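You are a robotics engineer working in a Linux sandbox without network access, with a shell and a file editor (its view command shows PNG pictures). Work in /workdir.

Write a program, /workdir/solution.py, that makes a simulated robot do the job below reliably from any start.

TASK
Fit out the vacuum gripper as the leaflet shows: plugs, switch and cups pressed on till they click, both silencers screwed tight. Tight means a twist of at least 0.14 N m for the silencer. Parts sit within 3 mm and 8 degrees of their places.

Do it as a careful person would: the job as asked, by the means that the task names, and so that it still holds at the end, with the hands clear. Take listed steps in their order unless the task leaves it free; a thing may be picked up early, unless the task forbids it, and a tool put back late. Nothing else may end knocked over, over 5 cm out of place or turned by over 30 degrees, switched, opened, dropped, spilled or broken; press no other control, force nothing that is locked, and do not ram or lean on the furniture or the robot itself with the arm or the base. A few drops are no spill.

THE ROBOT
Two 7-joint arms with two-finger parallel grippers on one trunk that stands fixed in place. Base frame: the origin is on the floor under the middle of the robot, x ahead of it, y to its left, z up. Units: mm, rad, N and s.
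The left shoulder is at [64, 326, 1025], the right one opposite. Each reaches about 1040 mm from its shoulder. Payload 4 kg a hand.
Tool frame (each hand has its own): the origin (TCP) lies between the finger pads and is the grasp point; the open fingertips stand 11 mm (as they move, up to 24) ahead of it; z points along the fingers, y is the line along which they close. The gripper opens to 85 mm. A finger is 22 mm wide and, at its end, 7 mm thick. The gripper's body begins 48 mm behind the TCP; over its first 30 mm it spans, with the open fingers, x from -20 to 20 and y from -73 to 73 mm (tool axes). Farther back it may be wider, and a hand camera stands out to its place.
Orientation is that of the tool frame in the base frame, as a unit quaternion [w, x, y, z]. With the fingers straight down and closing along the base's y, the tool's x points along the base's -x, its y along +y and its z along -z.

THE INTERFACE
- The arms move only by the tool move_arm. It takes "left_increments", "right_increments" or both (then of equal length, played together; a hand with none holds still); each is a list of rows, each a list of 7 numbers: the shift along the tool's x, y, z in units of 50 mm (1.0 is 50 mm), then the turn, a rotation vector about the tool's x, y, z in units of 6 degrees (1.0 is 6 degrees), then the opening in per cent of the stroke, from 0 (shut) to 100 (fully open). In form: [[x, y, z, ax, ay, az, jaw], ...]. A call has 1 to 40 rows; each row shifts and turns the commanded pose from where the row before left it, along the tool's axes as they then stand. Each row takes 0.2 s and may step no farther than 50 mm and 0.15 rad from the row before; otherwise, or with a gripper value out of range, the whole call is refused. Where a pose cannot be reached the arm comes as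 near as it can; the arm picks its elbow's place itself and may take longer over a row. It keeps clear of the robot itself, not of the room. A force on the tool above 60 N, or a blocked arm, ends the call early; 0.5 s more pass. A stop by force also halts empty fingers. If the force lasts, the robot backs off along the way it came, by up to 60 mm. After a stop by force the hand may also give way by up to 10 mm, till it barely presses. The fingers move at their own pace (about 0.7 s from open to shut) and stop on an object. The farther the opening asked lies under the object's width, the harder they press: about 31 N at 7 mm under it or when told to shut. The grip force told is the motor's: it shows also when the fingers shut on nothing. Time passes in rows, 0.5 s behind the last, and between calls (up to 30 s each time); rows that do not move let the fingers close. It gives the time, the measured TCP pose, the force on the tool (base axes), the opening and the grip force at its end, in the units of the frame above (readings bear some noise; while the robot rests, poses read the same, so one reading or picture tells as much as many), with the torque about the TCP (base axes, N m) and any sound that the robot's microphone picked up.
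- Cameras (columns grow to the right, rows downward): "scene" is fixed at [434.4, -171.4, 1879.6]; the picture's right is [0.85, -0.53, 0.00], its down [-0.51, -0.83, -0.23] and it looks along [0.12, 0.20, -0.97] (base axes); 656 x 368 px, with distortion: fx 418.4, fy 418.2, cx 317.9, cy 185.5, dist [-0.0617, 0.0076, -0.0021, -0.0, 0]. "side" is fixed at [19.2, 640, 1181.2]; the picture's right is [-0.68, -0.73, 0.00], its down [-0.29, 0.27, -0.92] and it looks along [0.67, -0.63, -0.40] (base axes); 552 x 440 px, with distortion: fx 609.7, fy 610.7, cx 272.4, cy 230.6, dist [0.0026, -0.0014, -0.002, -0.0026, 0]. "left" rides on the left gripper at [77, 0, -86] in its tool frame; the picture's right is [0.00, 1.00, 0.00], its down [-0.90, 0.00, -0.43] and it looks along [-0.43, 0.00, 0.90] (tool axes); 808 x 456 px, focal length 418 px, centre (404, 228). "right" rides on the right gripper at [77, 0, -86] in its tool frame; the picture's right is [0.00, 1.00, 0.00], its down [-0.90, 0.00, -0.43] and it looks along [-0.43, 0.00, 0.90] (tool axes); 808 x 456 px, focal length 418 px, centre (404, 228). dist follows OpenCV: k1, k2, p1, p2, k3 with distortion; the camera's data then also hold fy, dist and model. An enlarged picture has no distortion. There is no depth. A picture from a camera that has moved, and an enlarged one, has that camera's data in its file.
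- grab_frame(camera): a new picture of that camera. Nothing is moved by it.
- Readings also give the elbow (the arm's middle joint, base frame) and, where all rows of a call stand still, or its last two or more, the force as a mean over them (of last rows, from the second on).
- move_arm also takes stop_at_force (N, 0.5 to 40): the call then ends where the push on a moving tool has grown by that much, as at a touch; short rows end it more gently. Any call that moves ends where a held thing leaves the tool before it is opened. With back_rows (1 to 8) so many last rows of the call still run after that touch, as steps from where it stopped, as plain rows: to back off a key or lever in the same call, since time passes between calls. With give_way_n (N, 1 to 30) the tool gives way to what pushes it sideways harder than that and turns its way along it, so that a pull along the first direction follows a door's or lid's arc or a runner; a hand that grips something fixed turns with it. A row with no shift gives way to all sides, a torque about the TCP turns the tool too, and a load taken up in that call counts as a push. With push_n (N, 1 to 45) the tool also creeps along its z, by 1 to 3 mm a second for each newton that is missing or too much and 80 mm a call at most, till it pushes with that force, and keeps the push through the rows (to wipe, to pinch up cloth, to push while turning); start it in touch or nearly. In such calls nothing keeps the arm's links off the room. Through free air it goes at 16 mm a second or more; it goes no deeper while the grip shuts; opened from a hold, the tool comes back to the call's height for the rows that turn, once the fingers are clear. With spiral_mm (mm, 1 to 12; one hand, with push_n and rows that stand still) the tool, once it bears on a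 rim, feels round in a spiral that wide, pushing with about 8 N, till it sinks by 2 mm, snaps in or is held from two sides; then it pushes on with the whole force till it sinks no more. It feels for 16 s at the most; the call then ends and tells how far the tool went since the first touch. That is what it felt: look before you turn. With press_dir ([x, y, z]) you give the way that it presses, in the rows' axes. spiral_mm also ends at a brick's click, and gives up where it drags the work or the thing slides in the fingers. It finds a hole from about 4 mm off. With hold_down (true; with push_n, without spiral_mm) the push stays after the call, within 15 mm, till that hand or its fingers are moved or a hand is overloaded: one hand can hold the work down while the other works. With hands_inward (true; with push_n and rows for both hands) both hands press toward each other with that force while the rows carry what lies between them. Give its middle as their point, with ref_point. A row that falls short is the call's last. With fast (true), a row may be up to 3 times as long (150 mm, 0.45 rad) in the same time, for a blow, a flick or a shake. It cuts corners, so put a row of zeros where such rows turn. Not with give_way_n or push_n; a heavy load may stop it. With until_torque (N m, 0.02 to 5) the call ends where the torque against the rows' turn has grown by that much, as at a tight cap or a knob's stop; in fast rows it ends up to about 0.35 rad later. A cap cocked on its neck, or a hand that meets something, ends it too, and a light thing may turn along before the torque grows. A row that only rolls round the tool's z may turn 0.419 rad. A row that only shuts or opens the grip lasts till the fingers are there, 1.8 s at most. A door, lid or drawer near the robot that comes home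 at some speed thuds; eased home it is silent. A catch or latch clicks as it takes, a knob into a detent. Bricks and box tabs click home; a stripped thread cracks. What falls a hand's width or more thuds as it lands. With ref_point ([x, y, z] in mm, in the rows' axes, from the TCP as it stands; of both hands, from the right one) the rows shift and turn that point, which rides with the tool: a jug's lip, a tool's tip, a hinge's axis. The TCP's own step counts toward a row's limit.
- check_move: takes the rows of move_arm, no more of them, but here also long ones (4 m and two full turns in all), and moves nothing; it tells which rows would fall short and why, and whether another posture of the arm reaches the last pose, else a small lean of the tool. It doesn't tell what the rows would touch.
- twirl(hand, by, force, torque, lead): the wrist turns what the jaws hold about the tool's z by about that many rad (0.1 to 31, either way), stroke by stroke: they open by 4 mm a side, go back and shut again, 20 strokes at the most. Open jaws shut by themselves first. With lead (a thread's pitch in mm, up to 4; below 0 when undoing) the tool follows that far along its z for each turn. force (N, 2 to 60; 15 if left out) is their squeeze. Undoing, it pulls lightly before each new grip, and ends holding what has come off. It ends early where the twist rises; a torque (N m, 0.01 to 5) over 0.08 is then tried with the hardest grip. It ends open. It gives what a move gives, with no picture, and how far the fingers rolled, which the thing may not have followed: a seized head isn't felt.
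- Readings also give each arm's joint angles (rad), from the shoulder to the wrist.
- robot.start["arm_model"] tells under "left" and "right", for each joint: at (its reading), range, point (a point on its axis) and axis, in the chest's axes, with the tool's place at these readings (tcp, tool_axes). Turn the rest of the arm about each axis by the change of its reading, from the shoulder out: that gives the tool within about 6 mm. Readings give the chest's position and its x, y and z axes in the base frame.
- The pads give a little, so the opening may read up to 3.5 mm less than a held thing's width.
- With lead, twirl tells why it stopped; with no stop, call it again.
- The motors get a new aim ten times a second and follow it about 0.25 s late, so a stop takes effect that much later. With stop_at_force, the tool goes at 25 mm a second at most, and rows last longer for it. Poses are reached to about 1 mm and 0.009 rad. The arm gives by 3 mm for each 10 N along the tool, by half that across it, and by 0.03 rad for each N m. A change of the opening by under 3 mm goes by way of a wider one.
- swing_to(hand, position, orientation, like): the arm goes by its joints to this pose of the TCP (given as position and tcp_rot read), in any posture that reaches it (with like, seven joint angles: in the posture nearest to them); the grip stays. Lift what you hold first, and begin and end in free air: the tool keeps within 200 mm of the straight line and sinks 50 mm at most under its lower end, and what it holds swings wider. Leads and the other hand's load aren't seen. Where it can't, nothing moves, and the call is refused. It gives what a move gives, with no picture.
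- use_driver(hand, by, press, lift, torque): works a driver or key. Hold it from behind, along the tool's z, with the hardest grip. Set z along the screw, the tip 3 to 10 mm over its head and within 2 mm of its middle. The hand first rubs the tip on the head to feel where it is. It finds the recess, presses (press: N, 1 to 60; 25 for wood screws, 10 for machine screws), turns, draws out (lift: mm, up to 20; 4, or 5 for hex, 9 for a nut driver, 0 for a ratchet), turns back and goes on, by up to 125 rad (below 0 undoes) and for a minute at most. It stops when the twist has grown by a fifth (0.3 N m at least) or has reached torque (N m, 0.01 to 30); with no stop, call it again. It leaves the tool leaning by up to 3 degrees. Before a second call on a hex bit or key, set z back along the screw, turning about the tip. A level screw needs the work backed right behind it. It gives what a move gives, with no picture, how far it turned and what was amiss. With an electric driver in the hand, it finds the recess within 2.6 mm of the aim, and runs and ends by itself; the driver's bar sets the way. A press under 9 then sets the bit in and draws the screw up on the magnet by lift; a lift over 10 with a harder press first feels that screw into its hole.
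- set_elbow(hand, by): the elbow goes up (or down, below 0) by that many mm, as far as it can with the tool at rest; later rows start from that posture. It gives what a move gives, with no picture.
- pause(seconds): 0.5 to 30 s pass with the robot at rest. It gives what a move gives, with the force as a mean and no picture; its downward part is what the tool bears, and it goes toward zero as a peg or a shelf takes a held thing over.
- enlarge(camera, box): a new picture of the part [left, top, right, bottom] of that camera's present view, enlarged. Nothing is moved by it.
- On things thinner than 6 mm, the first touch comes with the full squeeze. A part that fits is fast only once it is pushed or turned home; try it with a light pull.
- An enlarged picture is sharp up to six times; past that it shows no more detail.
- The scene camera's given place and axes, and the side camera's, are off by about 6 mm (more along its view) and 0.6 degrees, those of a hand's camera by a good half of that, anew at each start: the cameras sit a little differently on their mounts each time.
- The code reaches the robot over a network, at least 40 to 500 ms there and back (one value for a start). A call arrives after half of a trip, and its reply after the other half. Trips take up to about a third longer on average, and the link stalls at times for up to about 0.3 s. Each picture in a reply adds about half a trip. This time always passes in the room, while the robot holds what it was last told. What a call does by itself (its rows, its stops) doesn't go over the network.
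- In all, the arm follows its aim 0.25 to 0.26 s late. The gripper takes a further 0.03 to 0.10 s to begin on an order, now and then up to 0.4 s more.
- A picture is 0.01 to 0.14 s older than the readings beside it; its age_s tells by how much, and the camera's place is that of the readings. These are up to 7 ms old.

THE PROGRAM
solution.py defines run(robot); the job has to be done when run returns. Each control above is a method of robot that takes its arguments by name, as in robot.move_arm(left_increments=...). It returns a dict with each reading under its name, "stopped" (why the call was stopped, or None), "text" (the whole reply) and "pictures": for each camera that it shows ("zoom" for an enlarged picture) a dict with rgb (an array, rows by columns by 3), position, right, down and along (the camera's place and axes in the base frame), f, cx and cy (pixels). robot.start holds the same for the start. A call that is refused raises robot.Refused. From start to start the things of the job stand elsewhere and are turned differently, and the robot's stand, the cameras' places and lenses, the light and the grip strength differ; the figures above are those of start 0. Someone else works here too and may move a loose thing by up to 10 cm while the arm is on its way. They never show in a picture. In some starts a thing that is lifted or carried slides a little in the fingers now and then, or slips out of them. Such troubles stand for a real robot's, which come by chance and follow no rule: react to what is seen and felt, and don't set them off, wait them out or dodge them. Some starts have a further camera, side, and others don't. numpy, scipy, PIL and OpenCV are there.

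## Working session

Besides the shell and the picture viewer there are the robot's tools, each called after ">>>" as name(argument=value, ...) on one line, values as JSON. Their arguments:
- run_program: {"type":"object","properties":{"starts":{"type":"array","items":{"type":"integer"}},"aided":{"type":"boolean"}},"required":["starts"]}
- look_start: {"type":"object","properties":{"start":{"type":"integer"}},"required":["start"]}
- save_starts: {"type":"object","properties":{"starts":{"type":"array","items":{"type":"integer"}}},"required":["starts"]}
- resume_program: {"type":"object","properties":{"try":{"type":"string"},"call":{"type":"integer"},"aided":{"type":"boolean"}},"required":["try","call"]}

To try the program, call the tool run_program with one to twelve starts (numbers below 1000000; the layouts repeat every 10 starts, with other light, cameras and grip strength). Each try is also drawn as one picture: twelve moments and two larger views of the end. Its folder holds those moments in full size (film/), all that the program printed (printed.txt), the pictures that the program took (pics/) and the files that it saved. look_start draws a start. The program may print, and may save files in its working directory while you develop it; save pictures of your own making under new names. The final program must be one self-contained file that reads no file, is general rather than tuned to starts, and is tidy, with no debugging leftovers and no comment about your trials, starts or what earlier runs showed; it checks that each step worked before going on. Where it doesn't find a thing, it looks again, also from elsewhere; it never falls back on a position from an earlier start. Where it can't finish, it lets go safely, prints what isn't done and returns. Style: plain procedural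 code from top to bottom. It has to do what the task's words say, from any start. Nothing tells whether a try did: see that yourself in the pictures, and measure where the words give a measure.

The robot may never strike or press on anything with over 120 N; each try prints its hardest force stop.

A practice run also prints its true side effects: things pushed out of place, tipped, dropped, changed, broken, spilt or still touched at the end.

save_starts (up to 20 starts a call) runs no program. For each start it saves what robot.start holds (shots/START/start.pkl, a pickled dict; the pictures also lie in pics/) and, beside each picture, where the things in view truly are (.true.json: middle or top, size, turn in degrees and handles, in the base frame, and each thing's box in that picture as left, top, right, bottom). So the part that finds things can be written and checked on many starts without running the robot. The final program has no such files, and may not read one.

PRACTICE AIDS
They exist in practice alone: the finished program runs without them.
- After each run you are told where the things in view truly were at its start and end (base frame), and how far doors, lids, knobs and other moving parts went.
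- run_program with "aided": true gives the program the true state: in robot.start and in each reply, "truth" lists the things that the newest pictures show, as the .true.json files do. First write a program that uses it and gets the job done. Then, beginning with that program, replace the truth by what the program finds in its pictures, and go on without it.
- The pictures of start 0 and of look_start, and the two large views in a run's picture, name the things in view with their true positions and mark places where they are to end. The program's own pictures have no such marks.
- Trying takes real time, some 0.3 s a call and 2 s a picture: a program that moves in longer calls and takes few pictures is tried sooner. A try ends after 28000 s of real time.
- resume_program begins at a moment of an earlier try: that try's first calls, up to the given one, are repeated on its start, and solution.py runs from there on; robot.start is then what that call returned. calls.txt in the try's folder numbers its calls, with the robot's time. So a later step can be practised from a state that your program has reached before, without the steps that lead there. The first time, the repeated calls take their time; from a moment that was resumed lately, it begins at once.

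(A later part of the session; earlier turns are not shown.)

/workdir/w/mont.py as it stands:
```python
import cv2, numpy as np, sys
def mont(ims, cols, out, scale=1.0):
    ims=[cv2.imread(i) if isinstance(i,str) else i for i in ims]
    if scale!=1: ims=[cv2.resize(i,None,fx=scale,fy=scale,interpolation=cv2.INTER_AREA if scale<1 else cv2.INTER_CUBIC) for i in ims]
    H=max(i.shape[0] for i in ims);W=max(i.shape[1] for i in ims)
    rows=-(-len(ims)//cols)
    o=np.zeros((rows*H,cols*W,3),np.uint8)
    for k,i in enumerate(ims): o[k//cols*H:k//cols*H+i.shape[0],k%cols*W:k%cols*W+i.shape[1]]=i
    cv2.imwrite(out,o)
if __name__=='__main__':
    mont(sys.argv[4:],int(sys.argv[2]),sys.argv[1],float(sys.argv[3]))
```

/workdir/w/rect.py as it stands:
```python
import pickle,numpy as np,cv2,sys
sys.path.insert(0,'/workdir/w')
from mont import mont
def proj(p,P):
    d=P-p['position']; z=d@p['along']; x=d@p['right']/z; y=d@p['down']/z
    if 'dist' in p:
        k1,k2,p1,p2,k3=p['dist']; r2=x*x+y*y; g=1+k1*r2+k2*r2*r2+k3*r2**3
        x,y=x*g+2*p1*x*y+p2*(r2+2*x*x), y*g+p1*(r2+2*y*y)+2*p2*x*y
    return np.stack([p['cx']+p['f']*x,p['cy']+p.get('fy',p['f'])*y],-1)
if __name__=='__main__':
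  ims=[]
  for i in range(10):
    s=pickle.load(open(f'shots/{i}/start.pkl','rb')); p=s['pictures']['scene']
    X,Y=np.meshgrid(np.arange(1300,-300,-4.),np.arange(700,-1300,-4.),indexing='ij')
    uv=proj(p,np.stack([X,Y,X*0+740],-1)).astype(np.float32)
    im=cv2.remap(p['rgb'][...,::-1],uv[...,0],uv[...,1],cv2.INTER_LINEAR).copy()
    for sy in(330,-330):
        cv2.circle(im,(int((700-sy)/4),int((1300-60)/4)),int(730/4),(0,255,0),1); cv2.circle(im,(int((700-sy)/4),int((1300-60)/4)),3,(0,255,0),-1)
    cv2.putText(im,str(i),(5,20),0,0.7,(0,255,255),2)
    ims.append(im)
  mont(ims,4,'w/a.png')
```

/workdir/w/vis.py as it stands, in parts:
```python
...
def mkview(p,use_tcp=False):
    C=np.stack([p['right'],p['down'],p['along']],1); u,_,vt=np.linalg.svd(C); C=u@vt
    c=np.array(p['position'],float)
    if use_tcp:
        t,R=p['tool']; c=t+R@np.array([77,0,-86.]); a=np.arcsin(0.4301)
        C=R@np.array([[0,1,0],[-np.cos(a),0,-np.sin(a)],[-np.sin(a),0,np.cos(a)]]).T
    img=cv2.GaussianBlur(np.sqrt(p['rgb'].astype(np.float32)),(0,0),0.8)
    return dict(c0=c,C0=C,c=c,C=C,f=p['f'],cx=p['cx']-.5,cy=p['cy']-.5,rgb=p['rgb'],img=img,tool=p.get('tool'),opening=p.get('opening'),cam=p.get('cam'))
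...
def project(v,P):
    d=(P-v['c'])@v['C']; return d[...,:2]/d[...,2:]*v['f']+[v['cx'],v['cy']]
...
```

>>> run_program(starts=[0,7])

```text
start 0: the program ran to its end; ended at 14 s after 6 calls; force stops 0; side effects: none; picture: runs/008_start0/film.png
truly, at the start (base frame, mm): spacer sleeve middle [688.0, 297.0, 755.0], turned 65.0 degrees; spacer sleeve middle [630.0, 328.0, 755.0], turned 55.0 degrees; spacer sleeve middle [607.0, -173.0, 755.0], turned 137.0 degrees; spacer sleeve middle [516.0, 10.0, 755.0], turned -23.0 degrees; pump cartridge middle [581.0, 74.0, 766.0], turned 176.0 degrees; locating pin middle [848.0, 184.0, 763.0], turned 99.0 degrees; pump cartridge middle [588.0, 268.0, 766.0], turned 94.0 degrees; locating pin middle [593.0, 8.0, 763.0], turned -176.0 degrees; suction cup middle [579.0, 202.0, 757.0], turned 97.0 degrees; suction cup middle [533.0, 308.0, 757.0], turned -68.0 degrees; suction cup middle [554.0, -262.0, 757.0], turned -148.0 degrees; suction cup middle [697.0, -416.0, 757.0], turned -175.0 degrees; silencer middle [565.0, 129.0, 762.0], turned -55.0 degrees; blanking plug middle [927.0, -241.0, 755.0], turned -15.0 degrees; silencer middle [603.0, -119.0, 762.0], turned 178.0 degrees; blanking plug middle [568.0, -489.0, 755.0], turned 109.0 degrees
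truly, at the end (base frame, mm): spacer sleeve middle [688.0, 297.0, 755.0], turned 65.0 degrees; spacer sleeve middle [630.0, 328.0, 755.0], turned 55.0 degrees; spacer sleeve middle [607.0, -173.0, 755.0], turned 137.0 degrees; spacer sleeve middle [516.0, 10.0, 755.0], turned -23.0 degrees; pump cartridge middle [581.0, 74.0, 766.0], turned 176.0 degrees; locating pin middle [848.0, 184.0, 763.0], turned 99.0 degrees; pump cartridge middle [588.0, 268.0, 766.0], turned 94.0 degrees; locating pin middle [593.0, 8.0, 763.0], turned -176.0 degrees; suction cup middle [579.0, 202.0, 757.0], turned 97.0 degrees; suction cup middle [533.0, 308.0, 757.0], turned -68.0 degrees; suction cup middle [554.0, -262.0, 757.0], turned -148.0 degrees; suction cup middle [697.0, -416.0, 757.0], turned -175.0 degrees; silencer middle [565.0, 129.0, 762.0], turned -55.0 degrees; blanking plug middle [927.0, -241.0, 755.0], turned -15.0 degrees; silencer middle [603.0, -119.0, 762.0], turned 178.0 degrees; blanking plug middle [568.0, -489.0, 755.0], turned 109.0 degrees
swing left [470. 250. 960.] err [-0.3  0.1  0. ] [0.0045 0.0004 0.0047] stop None t 6.2 q [0.194, 0.342, 0.002, 1.733, 0.002, 1.065, 0.564] like [0.19 0.34 0.   1.73 0.   1.07 0.56]
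  mv {} [469.6, 250.0, 960.4] F [-0.4, 0.5, 0.5] T [-0.04, 0.01, -0.01] open 21.5 0.1 {'stopped': None, 't': 8.3, "left joints allow a turn about the tool's z of": [3.665, -4.712]}
swing left [470. 250. 960.] err [-0.2  0.  -0.2] [-0.0045  0.0002  0.0011] stop None t 14.0 q [0.201, 0.342, 0.017, 1.731, -0.009, 1.065, -0.997] like [ 0.19  0.34  0.    1.73  0.    1.07 -1.01]

start 7: the program ran to its end; ended at 31 s after 17 calls; force stops 0; side effects: none; picture: runs/008_start7/film.png
truly, at the start (base frame, mm): spacer sleeve middle [637.0, -200.0, 755.0], turned 45.0 degrees; spacer sleeve middle [465.0, -279.0, 755.0], turned 9.0 degrees; spacer sleeve middle [376.0, -555.0, 755.0], turned -179.0 degrees; spacer sleeve middle [173.0, -715.0, 755.0], turned -156.0 degrees; pump cartridge middle [599.0, -374.0, 766.0], turned 159.0 degrees; locating pin middle [391.0, -484.0, 763.0], turned 117.0 degrees; pump cartridge middle [390.0, -409.0, 766.0], turned -23.0 degrees; locating pin middle [826.0, -350.0, 763.0], turned -10.0 degrees; suction cup middle [446.0, -395.0, 757.0], turned -123.0 degrees; suction cup middle [583.0, -244.0, 757.0], turned 123.0 degrees; suction cup middle [472.0, -704.0, 757.0], turned -11.0 degrees; suction cup middle [328.0, -398.0, 757.0], turned -80.0 degrees; silencer middle [646.0, -125.0, 762.0], turned 117.0 degrees; blanking plug middle [366.0, -803.0, 755.0], turned -42.0 degrees; silencer middle [237.0, -587.0, 762.0], turned -46.0 degrees; blanking plug middle [295.0, -859.0, 755.0], turned 145.0 degrees
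truly, at the end (base frame, mm): spacer sleeve middle [637.0, -200.0, 755.0], turned 45.0 degrees; spacer sleeve middle [465.0, -279.0, 755.0], turned 9.0 degrees; spacer sleeve middle [376.0, -555.0, 755.0], turned -179.0 degrees; spacer sleeve middle [173.0, -715.0, 755.0], turned -156.0 degrees; pump cartridge middle [599.0, -374.0, 766.0], turned 159.0 degrees; locating pin middle [391.0, -484.0, 763.0], turned 117.0 degrees; pump cartridge middle [390.0, -409.0, 766.0], turned -23.0 degrees; locating pin middle [826.0, -350.0, 763.0], turned -10.0 degrees; suction cup middle [446.0, -395.0, 757.0], turned -123.0 degrees; suction cup middle [583.0, -244.0, 757.0], turned 123.0 degrees; suction cup middle [472.0, -704.0, 757.0], turned -11.0 degrees; suction cup middle [328.0, -398.0, 757.0], turned -80.0 degrees; silencer middle [646.0, -125.0, 762.0], turned 117.0 degrees; blanking plug middle [366.0, -803.0, 755.0], turned -42.0 degrees; silencer middle [237.0, -587.0, 762.0], turned -46.0 degrees; blanking plug middle [295.0, -859.0, 755.0], turned 145.0 degrees
.7, -0.1, -0.9] T [-0.02, 0.0, 0.01] open 85.1 0.1 {'stopped': None, 't': 14.4, "right joints allow a turn about the tool's z of": [3.142, -4.538]}
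[-0.269, 0.483, -0.017, 1.555, 0.007, 1.103, -0.532]
  mv {} [520.8, -449.6, 945.8] F [-0.1, -0.5, 0.6] T [-0.03, -0.01, 0.02] open 85.1 0.1 {'stopped': None, 't': 15.7, "right joints allow a turn about the tool's z of": [3.142, -4.538]}
[-0.269, 0.483, -0.017, 1.555, 0.007, 1.103, -0.532]
  mv {} [520.5, -449.6, 944.7] F [-0.5, -0.8, 0.9] T [0.0, 0.0, -0.02] open 85.1 0.2 {'stopped': None, 't': 17.1, "right joints allow a turn about the tool's z of": [3.142, -4.538]}
[-0.269, 0.485, -0.017, 1.557, 0.007, 1.1, -0.532]
  mv {} [520.6, -449.6, 944.8] F [0.2, -0.2, 0.0] T [-0.01, 0.03, 0.02] open 85.1 0.1 {'stopped': None, 't': 18.4, "right joints allow a turn about the tool's z of": [3.142, -4.538]}
[-0.269, 0.485, -0.017, 1.557, 0.007, 1.1, -0.532]
  mv {} [521.4, -450.2, 944.7] F [0.9, 0.3, 0.0] T [0.0, 0.02, -0.01] open 85.1 0.0 {'stopped': None, 't': 19.8, "right joints allow a turn about the tool's z of": [3.142, -4.538]}
[-0.271, 0.487, -0.017, 1.553, 0.007, 1.101, -0.531]
  mv {} [521.4, -450.2, 944.8] F [0.0, 0.3, -0.3] T [0.03, 0.04, 0.01] open 85.1 0.1 {'stopped': None, 't': 21.1, "right joints allow a turn about the tool's z of": [3.142, -4.538]}
[-0.271, 0.487, -0.017, 1.553, 0.007, 1.101, -0.531]
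  mv {} [521.4, -450.2, 944.7] F [-0.3, 0.1, 0.4] T [0.0, -0.05, 0.03] open 85.1 0.0 {'stopped': None, 't': 22.4, "right joints allow a turn about the tool's z of": [3.142, -4.538]}
[-0.271, 0.487, -0.017, 1.553, 0.007, 1.101, -0.531]
  mv {} [522.4, -450.9, 945.0] F [-0.1, -0.3, 0.9] T [0.0, 0.01, 0.0] open 85.1 0.1 {'stopped': None, 't': 23.7, "right joints allow a turn about the tool's z of": [3.142, -4.538]}
[-0.271, 0.489, -0.017, 1.55, 0.007, 1.103, -0.531]
  mv {} [523.2, -450.1, 945.3] F [0.1, 0.3, 0.1] T [-0.01, 0.01, -0.01] open 85.1 0.1 {'stopped': None, 't': 25.1, "right joints allow a turn about the tool's z of": [3.142, -4.538]}
[-0.269, 0.49, -0.017, 1.548, 0.007, 1.105, -0.532]
go right [ 520 -450  950] err [ 0.3 -0.3 -0.8] [ 0.0008 -0.0018 -0.0005] F [0.0, 0.7, 0.1] open 85.1 0.0 stop None t 28.6 q [-0.503, 0.515, -0.38, 1.539, 0.206, 1.129, 0.864]
30.4 [520.3, -450.1, 949.3] [-0.302, 0.482, -0.068, 1.548, 0.037, 1.114, 1.011] [241.8, -395.0, 1395.8] {'stopped': None, 't': 30.4, 'right hand out of reach, approached as far as the arm can': 'row 1'} [-0.25  0.48  0.    1.55  0.    1.11  1.04]
```

```bash
cd /workdir; ls -d runs/* | tail -2; cat runs/*9_start7/printed.txt | cut -c1-50 | head -40; tail -2 runs/*9_start7/printed.txt;  python3 - <<'EOF'
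import sys,glob; sys.path.insert(0,'w')
from vis import *
from mont import mont
L=pickle.load(open(glob.glob('runs/008_start0/log.pkl')[0],'rb')); ims=[]
for i,p in enumerate(L):
    v=mkview(p); t,R=p['tool']; im=cv2.resize(v['rgb'][...,::-1],None,fx=1.5,fy=1.5,interpolation=cv2.INTER_CUBIC)
    e=np.array([0,1,0]) if i<2 else np.array([1,0,0])
    for z in range(-200,41,20):
        for s in range(-100,121,20):
            q=project(v,t+R@(e*s+[0,0,z]))*1.5; cv2.circle(im,tuple(q.astype(int)),2,(0,0,255) if s==0 or z==0 else (0,255,255) if z%100 else (0,255,0),-1)
    ims.append(im[:,130:730])
mont(ims,3,'w/a.png')
EOF
```

```text
runs/008_start0
runs/008_start7cat: 'runs/*9_start7/printed.txt': No such file or directory
tail: cannot open 'runs/*9_start7/printed.txt' for reading: No such file or directory
```

View /workdir/w/a.png

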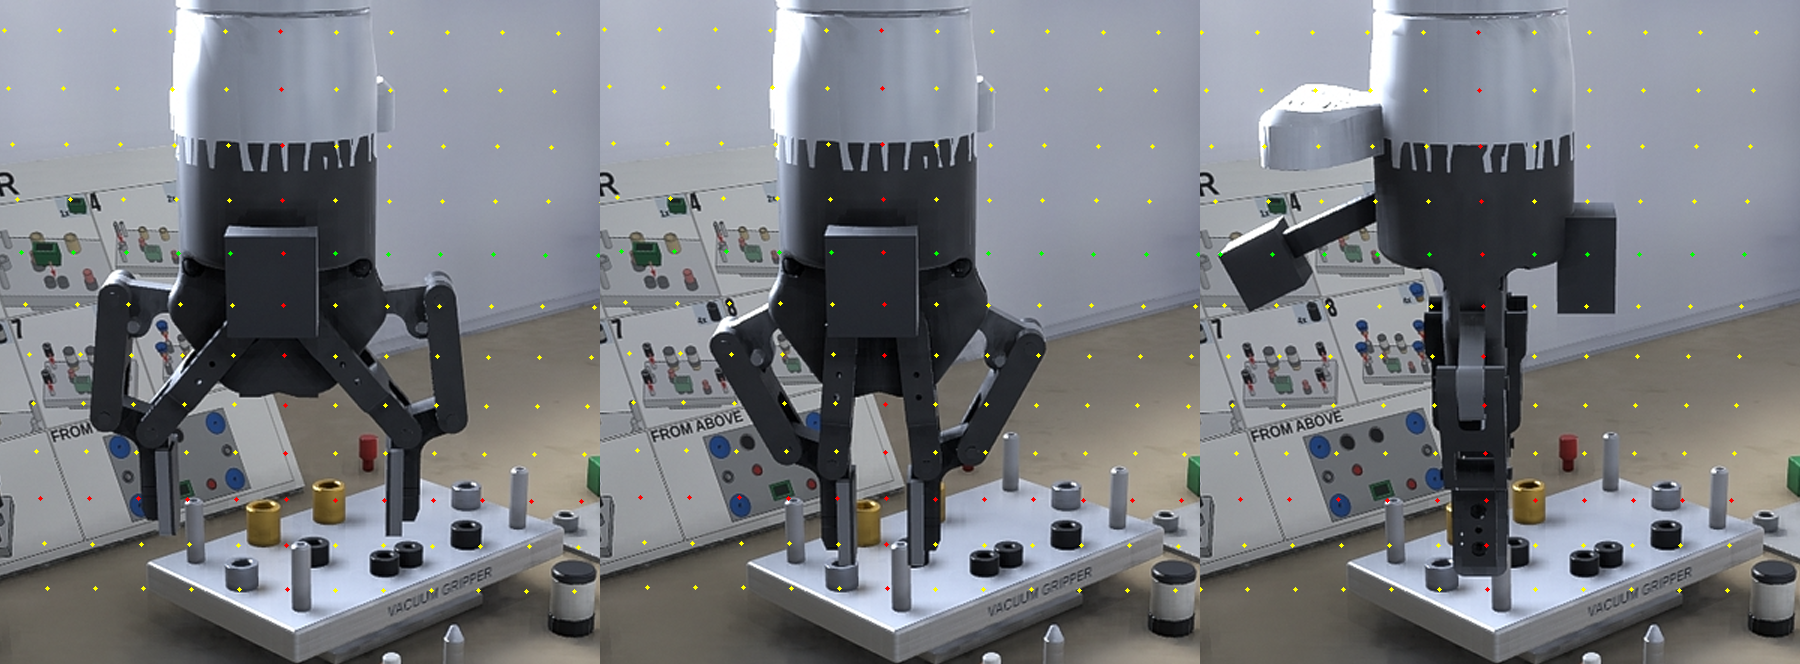

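```bash
cd /workdir; ls; ls w runs; cat dev.py
```

```text
dev.py
ex.py
pics
runs
shots
solution.py
start0
w
runs:
002_start1
003_start0
004_start0
005_start0
006_start7
007_start7
008_start0
008_start7

w:
a.png
b.png
bodyfit.py
bodyfit2.py
bodyfit3.py
bodyx.pkl
findbody.py
frames.pkl
mont.py
partfit.py
rect.py
scenes_a.png
scenes_b.png
tri.py
vis.py
import numpy as np, pickle, cv2
from scipy.spatial.transform import Rotation as Rot
DOWN=np.diag([-1.,1,-1])
def Rz(a): return Rot.from_rotvec([0,0,a]).as_matrix()
def Ry(a): return Rot.from_rotvec([0,a,0]).as_matrix()
def Rx(a): return Rot.from_rotvec([a,0,0]).as_matrix()
class S: pass
def init(robot):
    S.robot=robot; S.model=robot.start.get('arm_model'); S.r=dict(robot.start); S.n=0; S.log=[]
    S.jaw={h:min(100,S.r[h+'_opening']/0.85) for h in('left','right')}
def note(r):
    S.r.update(r); return r
def pose(h):
    q=S.r[h+'_tcp_rot']
    return np.array(S.r[h+'_position'],float), Rot.from_quat([q[1],q[2],q[3],q[0]]).as_matrix()
def rows_to(p0,R0,p1,R1,jaw,step=40,astep=0.14):
    rv=Rot.from_matrix(R0.T@R1).as_rotvec()
    n=int(max(1,np.ceil(np.linalg.norm(p1-p0)/step),np.ceil(np.linalg.norm(rv)/astep)))
    rows=[];R=R0
    for i in range(n):
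        rows.append([*map(float,R.T@(p1-p0)/n/50),*map(float,rv/n/np.radians(6)),float(jaw)])
        R=R@Rot.from_rotvec(rv/n).as_matrix()
    return rows
def go(h,p,R=None,jaw=None,step=40,still=1,**kw):
    p0,R0=pose(h)
    if R is None:R=R0
    if jaw is not None:S.jaw[h]=jaw
    rows=rows_to(p0,R0,np.array(p,float),R,S.jaw[h],step)+[[0]*6+[float(S.jaw[h])]]*still
    for i in range(0,len(rows),40):
        r=note(S.robot.move_arm(**{h+'_increments':rows[i:i+40]},**kw))
    p1,R1=pose(h)
    print('go',h,np.round(p,1),'err',np.round(p1-p,1),np.round(Rot.from_matrix(R.T@R1).as_rotvec(),4),'F',r[h+'_ft_force'],'open',r[h+'_opening'],r[h+'_finger_force'],'stop',r['stopped'],'t',r['t'],'q',r[h+'_joint angles'])
    return r
def shot(cam,box=None,tag=''):
    r=S.robot.grab_frame(camera=cam) if box is None else S.robot.enlarge(camera=cam,box=[int(b) for b in box])
    pic=dict(r['pictures'][cam if box is None else 'zoom'])
    pic['tag']=tag; pic['cam']=cam
    if cam in('left','right'): pic['tool']=pose(cam); pic['opening']=S.r[cam+'_opening']
    S.log.append(pic)
    return pic
def proj(pic,P):
    d=np.array(P,float)-pic['position']
    z=d@pic['along']
    return np.stack([pic['cx']+pic['f']*(d@pic['right'])/z,pic['cy']+pic['f']*(d@pic['down'])/z],-1)
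def zoom_at(cam,base,P,mag=6,tag=''):
    u,v=proj(base,P); H,W=base['rgb'].shape[:2]
    w,h=W/mag/2,H/mag/2
    u=np.clip(u,w,W-w);v=np.clip(v,h,H-h)
    return shot(cam,[u-w,v-h,u+w,v+h],tag)
def save(name='log.pkl'):
    pickle.dump(S.log,open(name,'wb'))
def fk(h,q):
    m=S.model[h]; R=np.eye(3); t=np.zeros(3); pts=[]; axes=[]
    for a,p,d in zip(np.array(m['axis']),np.array(m['point']),np.array(q)-m['at']):
        pts.append(R@p+t); axes.append(R@a)
        E=Rot.from_rotvec(a/np.linalg.norm(a)*d).as_matrix()
        t=t+R@(p-E@p); R=R@E
    c=np.array([0,0,1025.])
    return R@np.array(m['tcp'])+t+c, R@np.array(m['tool_axes']).T, np.array(pts)+c, np.array(axes)
def ik(h,p,R):
    sg=1 if h=='right' else -1
    s=np.array([60,-330*sg,1025.]); w=np.array(p)-309.5*R[:,2]-s
    d=np.linalg.norm(w); A,B=420.8,314.4
    az=np.arctan2(w[1],w[0])
    q4=np.arccos(np.clip((d*d-A*A-B*B)/(2*A*B),-1,1))
    q2=np.arccos(w[2]/d)-np.arctan2(B*np.sin(q4),A+B*np.cos(q4))
    M=(Rz(az)@Ry(q2+q4)).T@R
    q6=np.arccos(np.clip(M[2,2],-1,1)); q5=np.arctan2(M[1,2],M[0,2]); q7=-sg*np.arctan2(-M[2,1],M[2,0])
    return np.array([sg*az,q2,0,q4,-sg*q5,q6,q7])
def quat(R):
    x,y,z,w=Rot.from_matrix(R).as_quat(); return [float(w),float(x),float(y),float(z)]
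def swing(h,p,R):
    q=ik(h,p,R)
    try:
        r=note(S.robot.swing_to(hand=h,position=[float(v) for v in p],orientation=quat(R),like=[float(v) for v in q]))
    except S.robot.Refused as e:
        print('swing refused',e); return
    p1,R1=pose(h)
    print('swing',h,np.round(p,1),'err',np.round(p1-p,1),np.round(Rot.from_matrix(R.T@R1).as_rotvec(),4),'stop',r['stopped'],'t',r['t'],'q',r[h+'_joint angles'],'like',np.round(q,2))
    return r
def TR(yaw,tilt=0):
    # tool x (camera side) toward yaw; tilt>0 leans the fingers toward the camera side
    return Rz(yaw)@np.diag([1.,-1,-1])@Ry(tilt)
def camgo(h,target,R,dist,sw=False):
    cam=np.array(target)-R@np.array([-0.43,0,0.903])*dist
    p=cam-R@np.array([77,0,-86.])
    if sw: swing(h,p,R)
    else: go(h,p,R,still=3)
    print('   ik',np.round(ik(h,p,R),2))
    return shot(h)
d=np.radians
def tip(op): return -33+np.sqrt(57.5**2-(op/2-5.5)**2)
def extra(r):
    return {k:v for k,v in r.items() if not any(k.startswith(s) for s in('left_','right_','chest','text','pictures','truth')) }
def mv(h,rows,**kw):
    r=note(S.robot.move_arm(**{h+'_increments':rows},**kw))
    print('  mv',kw,r[h+'_position'],'F',r[h+'_ft_force'],'T',r[h+'_wrist_torque'],'open',r[h+'_opening'],r[h+'_finger_force'],extra(r))
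    return r
def rel(h,dp,n=1,still=0,**kw):
    p,R=pose(h); s=R.T@np.array(dp,float)/n/50
    return mv(h,[[*map(float,s),0,0,0,float(S.jaw[h])]]*n+[[0]*6+[float(S.jaw[h])]]*still,**kw)
def grip(h,j):
    S.jaw[h]=j; return mv(h,[[0]*6+[float(j)]]*2)
B7=np.array([519.8,-498.4,790.3]); RB7=Rz(d(-135.18))
def bp(u,v,z): return B7+RB7@[u,v,z]
def hz(h,P,mag=3):
    p,R=pose(h); a=np.arcsin(.43)
    base=dict(position=p+R@[77,0,-86],right=R[:,1],down=R@[-np.cos(a),0,-np.sin(a)],along=R@[-np.sin(a),0,np.cos(a)],f=417.6,cx=404,cy=228,rgb=np.zeros((456,808)))
    return zoom_at(h,base,P,mag)
def pick(h,xy,dia,ztip,yaw,z0=740):
    R=TR(yaw); z=z0+ztip+tip(dia)
    go(h,[*xy,900],R,jaw=(dia+14)/.85,still=2); hz(h,[*xy,760],3)
    go(h,[*xy,z+45],R,still=2); hz(h,[*xy,760],3)
    go(h,[*xy,z],R,step=15,still=2)
    grip(h,0)
    go(h,[*xy,900],R,step=25); hz(h,pose(h)[0]+[0,0,-20],3)
    return ztip+tip(dia)
```

```bash
cd /workdir; cat w/vis.py; cat w/findbody.py; cat ex.py
```

```text
import numpy as np, cv2, pickle
from scipy.spatial.transform import Rotation as Rot
from scipy.optimize import least_squares
np.set_printoptions(precision=3,suppress=True,linewidth=160)
def rot(v): return cv2.Rodrigues(np.asarray(v,float))[0]
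def mkview(p,use_tcp=False):
    C=np.stack([p['right'],p['down'],p['along']],1); u,_,vt=np.linalg.svd(C); C=u@vt
    c=np.array(p['position'],float)
    if use_tcp:
        t,R=p['tool']; c=t+R@np.array([77,0,-86.]); a=np.arcsin(0.4301)
        C=R@np.array([[0,1,0],[-np.cos(a),0,-np.sin(a)],[-np.sin(a),0,np.cos(a)]]).T
    img=cv2.GaussianBlur(np.sqrt(p['rgb'].astype(np.float32)),(0,0),0.8)
    return dict(c0=c,C0=C,c=c,C=C,f=p['f'],cx=p['cx']-.5,cy=p['cy']-.5,rgb=p['rgb'],img=img,tool=p.get('tool'),opening=p.get('opening'),cam=p.get('cam'))
def mount(v,m):
    v['c']=v['c0']+v['C0']@m[:3]; v['C']=v['C0']@rot(m[3:6]); return v
def project(v,P):
    d=(P-v['c'])@v['C']; return d[...,:2]/d[...,2:]*v['f']+[v['cx'],v['cy']]
NR=48
ANG=np.arange(NR)*2*np.pi/NR
def ring(r,z,x=0,y=0): return np.stack([x+r*np.cos(ANG),y+r*np.sin(ANG),z+0*ANG],1)
def box(x0,x1,y0,y1,z0,z1): return np.array([[x,y,z] for x in(x0,x1) for y in(y0,y1) for z in(z0,z1)],float)
def finger_boxes(op):
    y=op/2+7.7; z=-77.5+np.sqrt(57.5**2-(y-13.2)**2); out=[]
    for s in(1,-1):
        out.append(box(-11.5,11.5,s*(op/2-1),s*(op/2+8),z+5,z+45.5))
        out.append(np.vstack([box(-12,12,s*(op/2+2),s*(op/2+14),z+25,z+40),box(-14,14,s*(op/2+1),s*(y+26),z-14,z+5)]))
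        out.append(np.vstack([box(-20.5,20.5,s*(y-7),s*(y+7),z-7,z+7),box(-20.5,20.5,s*6,s*20,-85,-70)]))
        out.append(np.vstack([box(-14,14,s*(y+10),s*(y+26),z-14,z+2),box(-14,14,s*30,s*(y+22),-90,-70)]))
    return out
def finger_mask(v):
    m=np.zeros(v['rgb'].shape[:2],np.uint8)
    if v['tool'] is None: return m
    t,R=v['tool']
    for b in finger_boxes(v['opening']):
        P=b@R.T+t; P=P[((P-v['c'])@v['C'])[:,2]>3]
        if len(P)>2: cv2.fillConvexPoly(m,cv2.convexHull(np.clip(project(v,P),-2e4,2e4).astype(np.int32)),1)
    return m
def contours(v,pieces,use,step=6):
    """pieces far-to-near order is found by caller. returns (piece, i0, i1, w), normals"""
    H,W=v['rgb'].shape[:2]; lab=np.full((H,W),-1,np.int16); hs=[]
    for k,P in enumerate(pieces):
        uv=project(v,P); h=cv2.convexHull(uv.astype(np.float32),returnPoints=False)[:,0]; hs.append((uv,h))
        cv2.fillConvexPoly(lab,np.round(uv[h]*16).astype(np.int32),k,shift=4)
    if 'mask' not in v: v['mask']=cv2.dilate(finger_mask(v),np.ones((9,9),np.uint8))
    lab[v['mask']>0]=9999
    out=[]
    for k,(uv,h) in enumerate(hs):
        if not use[k]: continue
        a,b=h,np.roll(h,-1); L=np.linalg.norm(uv[b]-uv[a],axis=1); cum=np.r_[0,np.cumsum(L)]
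        s=np.arange(step/2,cum[-1],step); e=np.searchsorted(cum,s)-1; w=(s-cum[e])/L[e]
        q=uv[a[e]]*(1-w[:,None])+uv[b[e]]*w[:,None]; t=(uv[b]-uv[a])[e]/L[e,None]; n=np.stack([t[:,1],-t[:,0]],1)
        ok=(q[:,0]>8)&(q[:,0]<W-8)&(q[:,1]>8)&(q[:,1]<H-8)
        qi=np.clip(np.round(q+2.5*n).astype(int),0,[W-1,H-1]); qj=np.clip(np.round(q-2.5*n).astype(int),0,[W-1,H-1])
        ok&=(lab[qi[:,1],qi[:,0]]<k)&(lab[qj[:,1],qj[:,0]]<=k)
        out.append((k,a[e][ok],b[e][ok],w[ok],n[ok],q[ok]))
    return out
def search(v,q,n,rng):
    s=np.arange(-rng-1,rng+1.01,0.5); g=(q[:,None]+n[:,None]*s[None,:,None]).astype(np.float32)
    I=cv2.remap(v['img'],g[...,0],g[...,1],cv2.INTER_LINEAR,borderMode=cv2.BORDER_REPLICATE)
    G=np.linalg.norm(I[:,2:]-I[:,:-2],axis=2); s=s[1:-1]
    Wt=G*np.exp(-0.5*(s/rng)**2); Wt[:,[0,-1]]=0; Wt[:,1:-1]*=(G[:,1:-1]>=G[:,2:])&(G[:,1:-1]>=G[:,:-2])
    j=np.clip(Wt.argmax(1),1,len(s)-2); i=np.arange(len(j)); a,b,c=G[i,j-1],G[i,j],G[i,j+1]
    off=s[j]+0.5*np.clip(0.5*(a-c)/np.minimum(a-2*b+c,-1e-6),-.5,.5)
    return off,Wt[i,j]
def draw(v,pieces,use,scale=1):
    im=cv2.resize(v['rgb'][...,::-1],None,fx=scale,fy=scale,interpolation=cv2.INTER_CUBIC).copy()
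    for k,a,b,w,n,q in contours(v,pieces,use,4):
        for p in q: cv2.circle(im,tuple(np.round((p*scale+(scale-1)/2)*16).astype(int)),8,(255,0,255),-1,cv2.LINE_AA,4)
    return im
import sys,json,glob; sys.path.insert(0,'/workdir/w')
from vis import *
from rect import proj
from mont import mont
def undist(p):
    p=dict(p)
    if 'dist' in p:
        K=np.array([[p['f'],0,p['cx']-.5],[0,p['fy'],p['cy']-.5],[0,0,1]]);K2=K.copy();K2[1,1]=p['f']
        p['rgb']=cv2.undistort(p['rgb'],K,np.array(p['dist']),None,K2)
    return p
def back(v,uv,z):
    d=np.c_[(uv-[v['cx'],v['cy']])/v['f'],np.ones(len(uv))]@v['C'].T
    return v['c']+d*((z-v['c'][2])/d[:,2:])
def sample(im,uv):
    s=uv.shape[:-1]; uv=uv.reshape(-1,s[-1],2).astype(np.float32)
    return cv2.remap(im,uv[...,0],uv[...,1],cv2.INTER_LINEAR,borderMode=cv2.BORDER_CONSTANT,borderValue=np.nan).reshape(s)
def find(v):
    px=v['f']/(v['c'][2]-800)
    I=np.log(cv2.GaussianBlur(v['rgb'].astype(np.float32),(0,0),4*px)+8)
    Y=(I[...,0]+I[...,1])/2-I[...,2]-abs(I[...,0]-I[...,1]-.15)*.5; Lm=I.mean(2)
    D=Y-cv2.GaussianBlur(Y,(0,0),15*px); k=int(10*px)*2+1
    r,c=np.nonzero((D==cv2.dilate(D,np.ones((k,k))))&(D>.05)); o=np.argsort(-D[r,c])[:40]
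    P=back(v,np.c_[c[o],r[o]].astype(float),808)
    brass=np.array([[-45,48,18],[15,48,18]]); black=np.array([[50,-50,9],[-45,-2,9],[-23,-46,8],[-1,-46,8]])
    plate=np.array([[u,w,0] for u,w in((-75,20),(-72,-25),(-15,20),(-5,-10),(25,-15),(24,-48),(60,10),(60,45),(-55,-50),(-15,52))])
    a=np.radians(np.arange(0,360,2)); Rs=np.array([rot([0,0,t]) for t in a]); best=(-9,)
    for p in P:
      for dx in(-4,0,4):
       for dy in(-4,0,4):
        W=lambda Q: project(v,np.einsum('aij,nj->ani',Rs,Q-brass[0])+p+[dx,dy,0])
        yp,lp=sample(Y,W(plate)),sample(Lm,W(plate))
        s=np.minimum(sample(Y,W(brass))-np.median(yp,1)[:,None],.5).min(1)*2+np.minimum(np.median(lp,1)[:,None]-sample(Lm,W(black)),.8).mean(1)+np.minimum(np.median(lp,1)[:,None]-sample(Lm,W(black)),.8).min(1)-4*yp.std(1)-lp.std(1)
        s=np.nan_to_num(s,nan=-9); i=s.argmax()
        if s[i]>best[0]: best=(s[i],p+[dx,dy,0]-Rs[i]@brass[0],a[i])
    return best
if __name__=='__main__':
    out={};ims=[]
    for i in range(10):
        s=pickle.load(open(f'shots/{i}/start.pkl','rb'))
        rs={c:find(mkview(undist(p))) for c,p in s['pictures'].items() if c!='side'}
        print(i,{c:(round(float(r[0]),2),np.round(r[1][:2]).tolist(),round(np.degrees(r[2]))) for c,r in rs.items() if len(r)>1})
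        _,B,a=rs['scene']; a=np.round(a/(np.pi/4))*np.pi/4; out[i]=(B,a); R=rot([0,0,a])
        T={(t['name'],*t['centre']) for f in glob.glob(f'shots/{i}/pics/*.true.json') for t in json.load(open(f))['things']}
        U=np.array([R.T@(np.array(t[1:])-B) for t in T]); print('   u',U[:,0].min(),U[:,0].max(),'v',U[:,1].min(),U[:,1].max(),'robot',R.T@-B)
        v=mkview(undist(s['pictures']['scene'])); X,Y=np.meshgrid(np.arange(-800,900,3.5),np.arange(650,-700,-3.5))
        uv=project(v,np.stack([X,Y,X*0-50],-1)@R.T+B).astype(np.float32); ims.append(cv2.remap(v['rgb'][...,::-1],uv[...,0],uv[...,1],1))
    pickle.dump(out,open('w/frames.pkl','wb')); mont(ims,4,'w/a.png')
def run(robot):
    init(robot)
    side=robot.start['pictures']['side']
    P=np.array([470,250,960.])
    az=np.arctan2(-.628,.6696)
    if robot.start['left_position'][1]>250:
        swing('left',P,TR(az))
        def pic():
            b=zoom_at('side',side,P+[0,0,70],1.7); b['tool']=pose('left'); b['opening']=S.r['left_opening']
        pic(); grip('left',25); pic()
        swing('left',P,TR(az+np.pi/2)); pic()
        save(); return
    h='right'
    swing('right',[520,-450,950],TR(d(-45)))
    for k in range(8):
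        r=rel(h,[0,0,-0.7],still=1); print(r['right_joint angles'])
    for k in range(6):
        r=rel(h,[0.5,0,0],still=1); print(r['right_joint angles'])
    go(h,[520,-450,950],TR(d(45)))
    r=note(robot.set_elbow(hand=h,by=200)); print(r['t'],r['right_position'],r['right_joint angles'],r['right_elbow'],extra(r),np.round(ik(h,*pose(h)),2))
```

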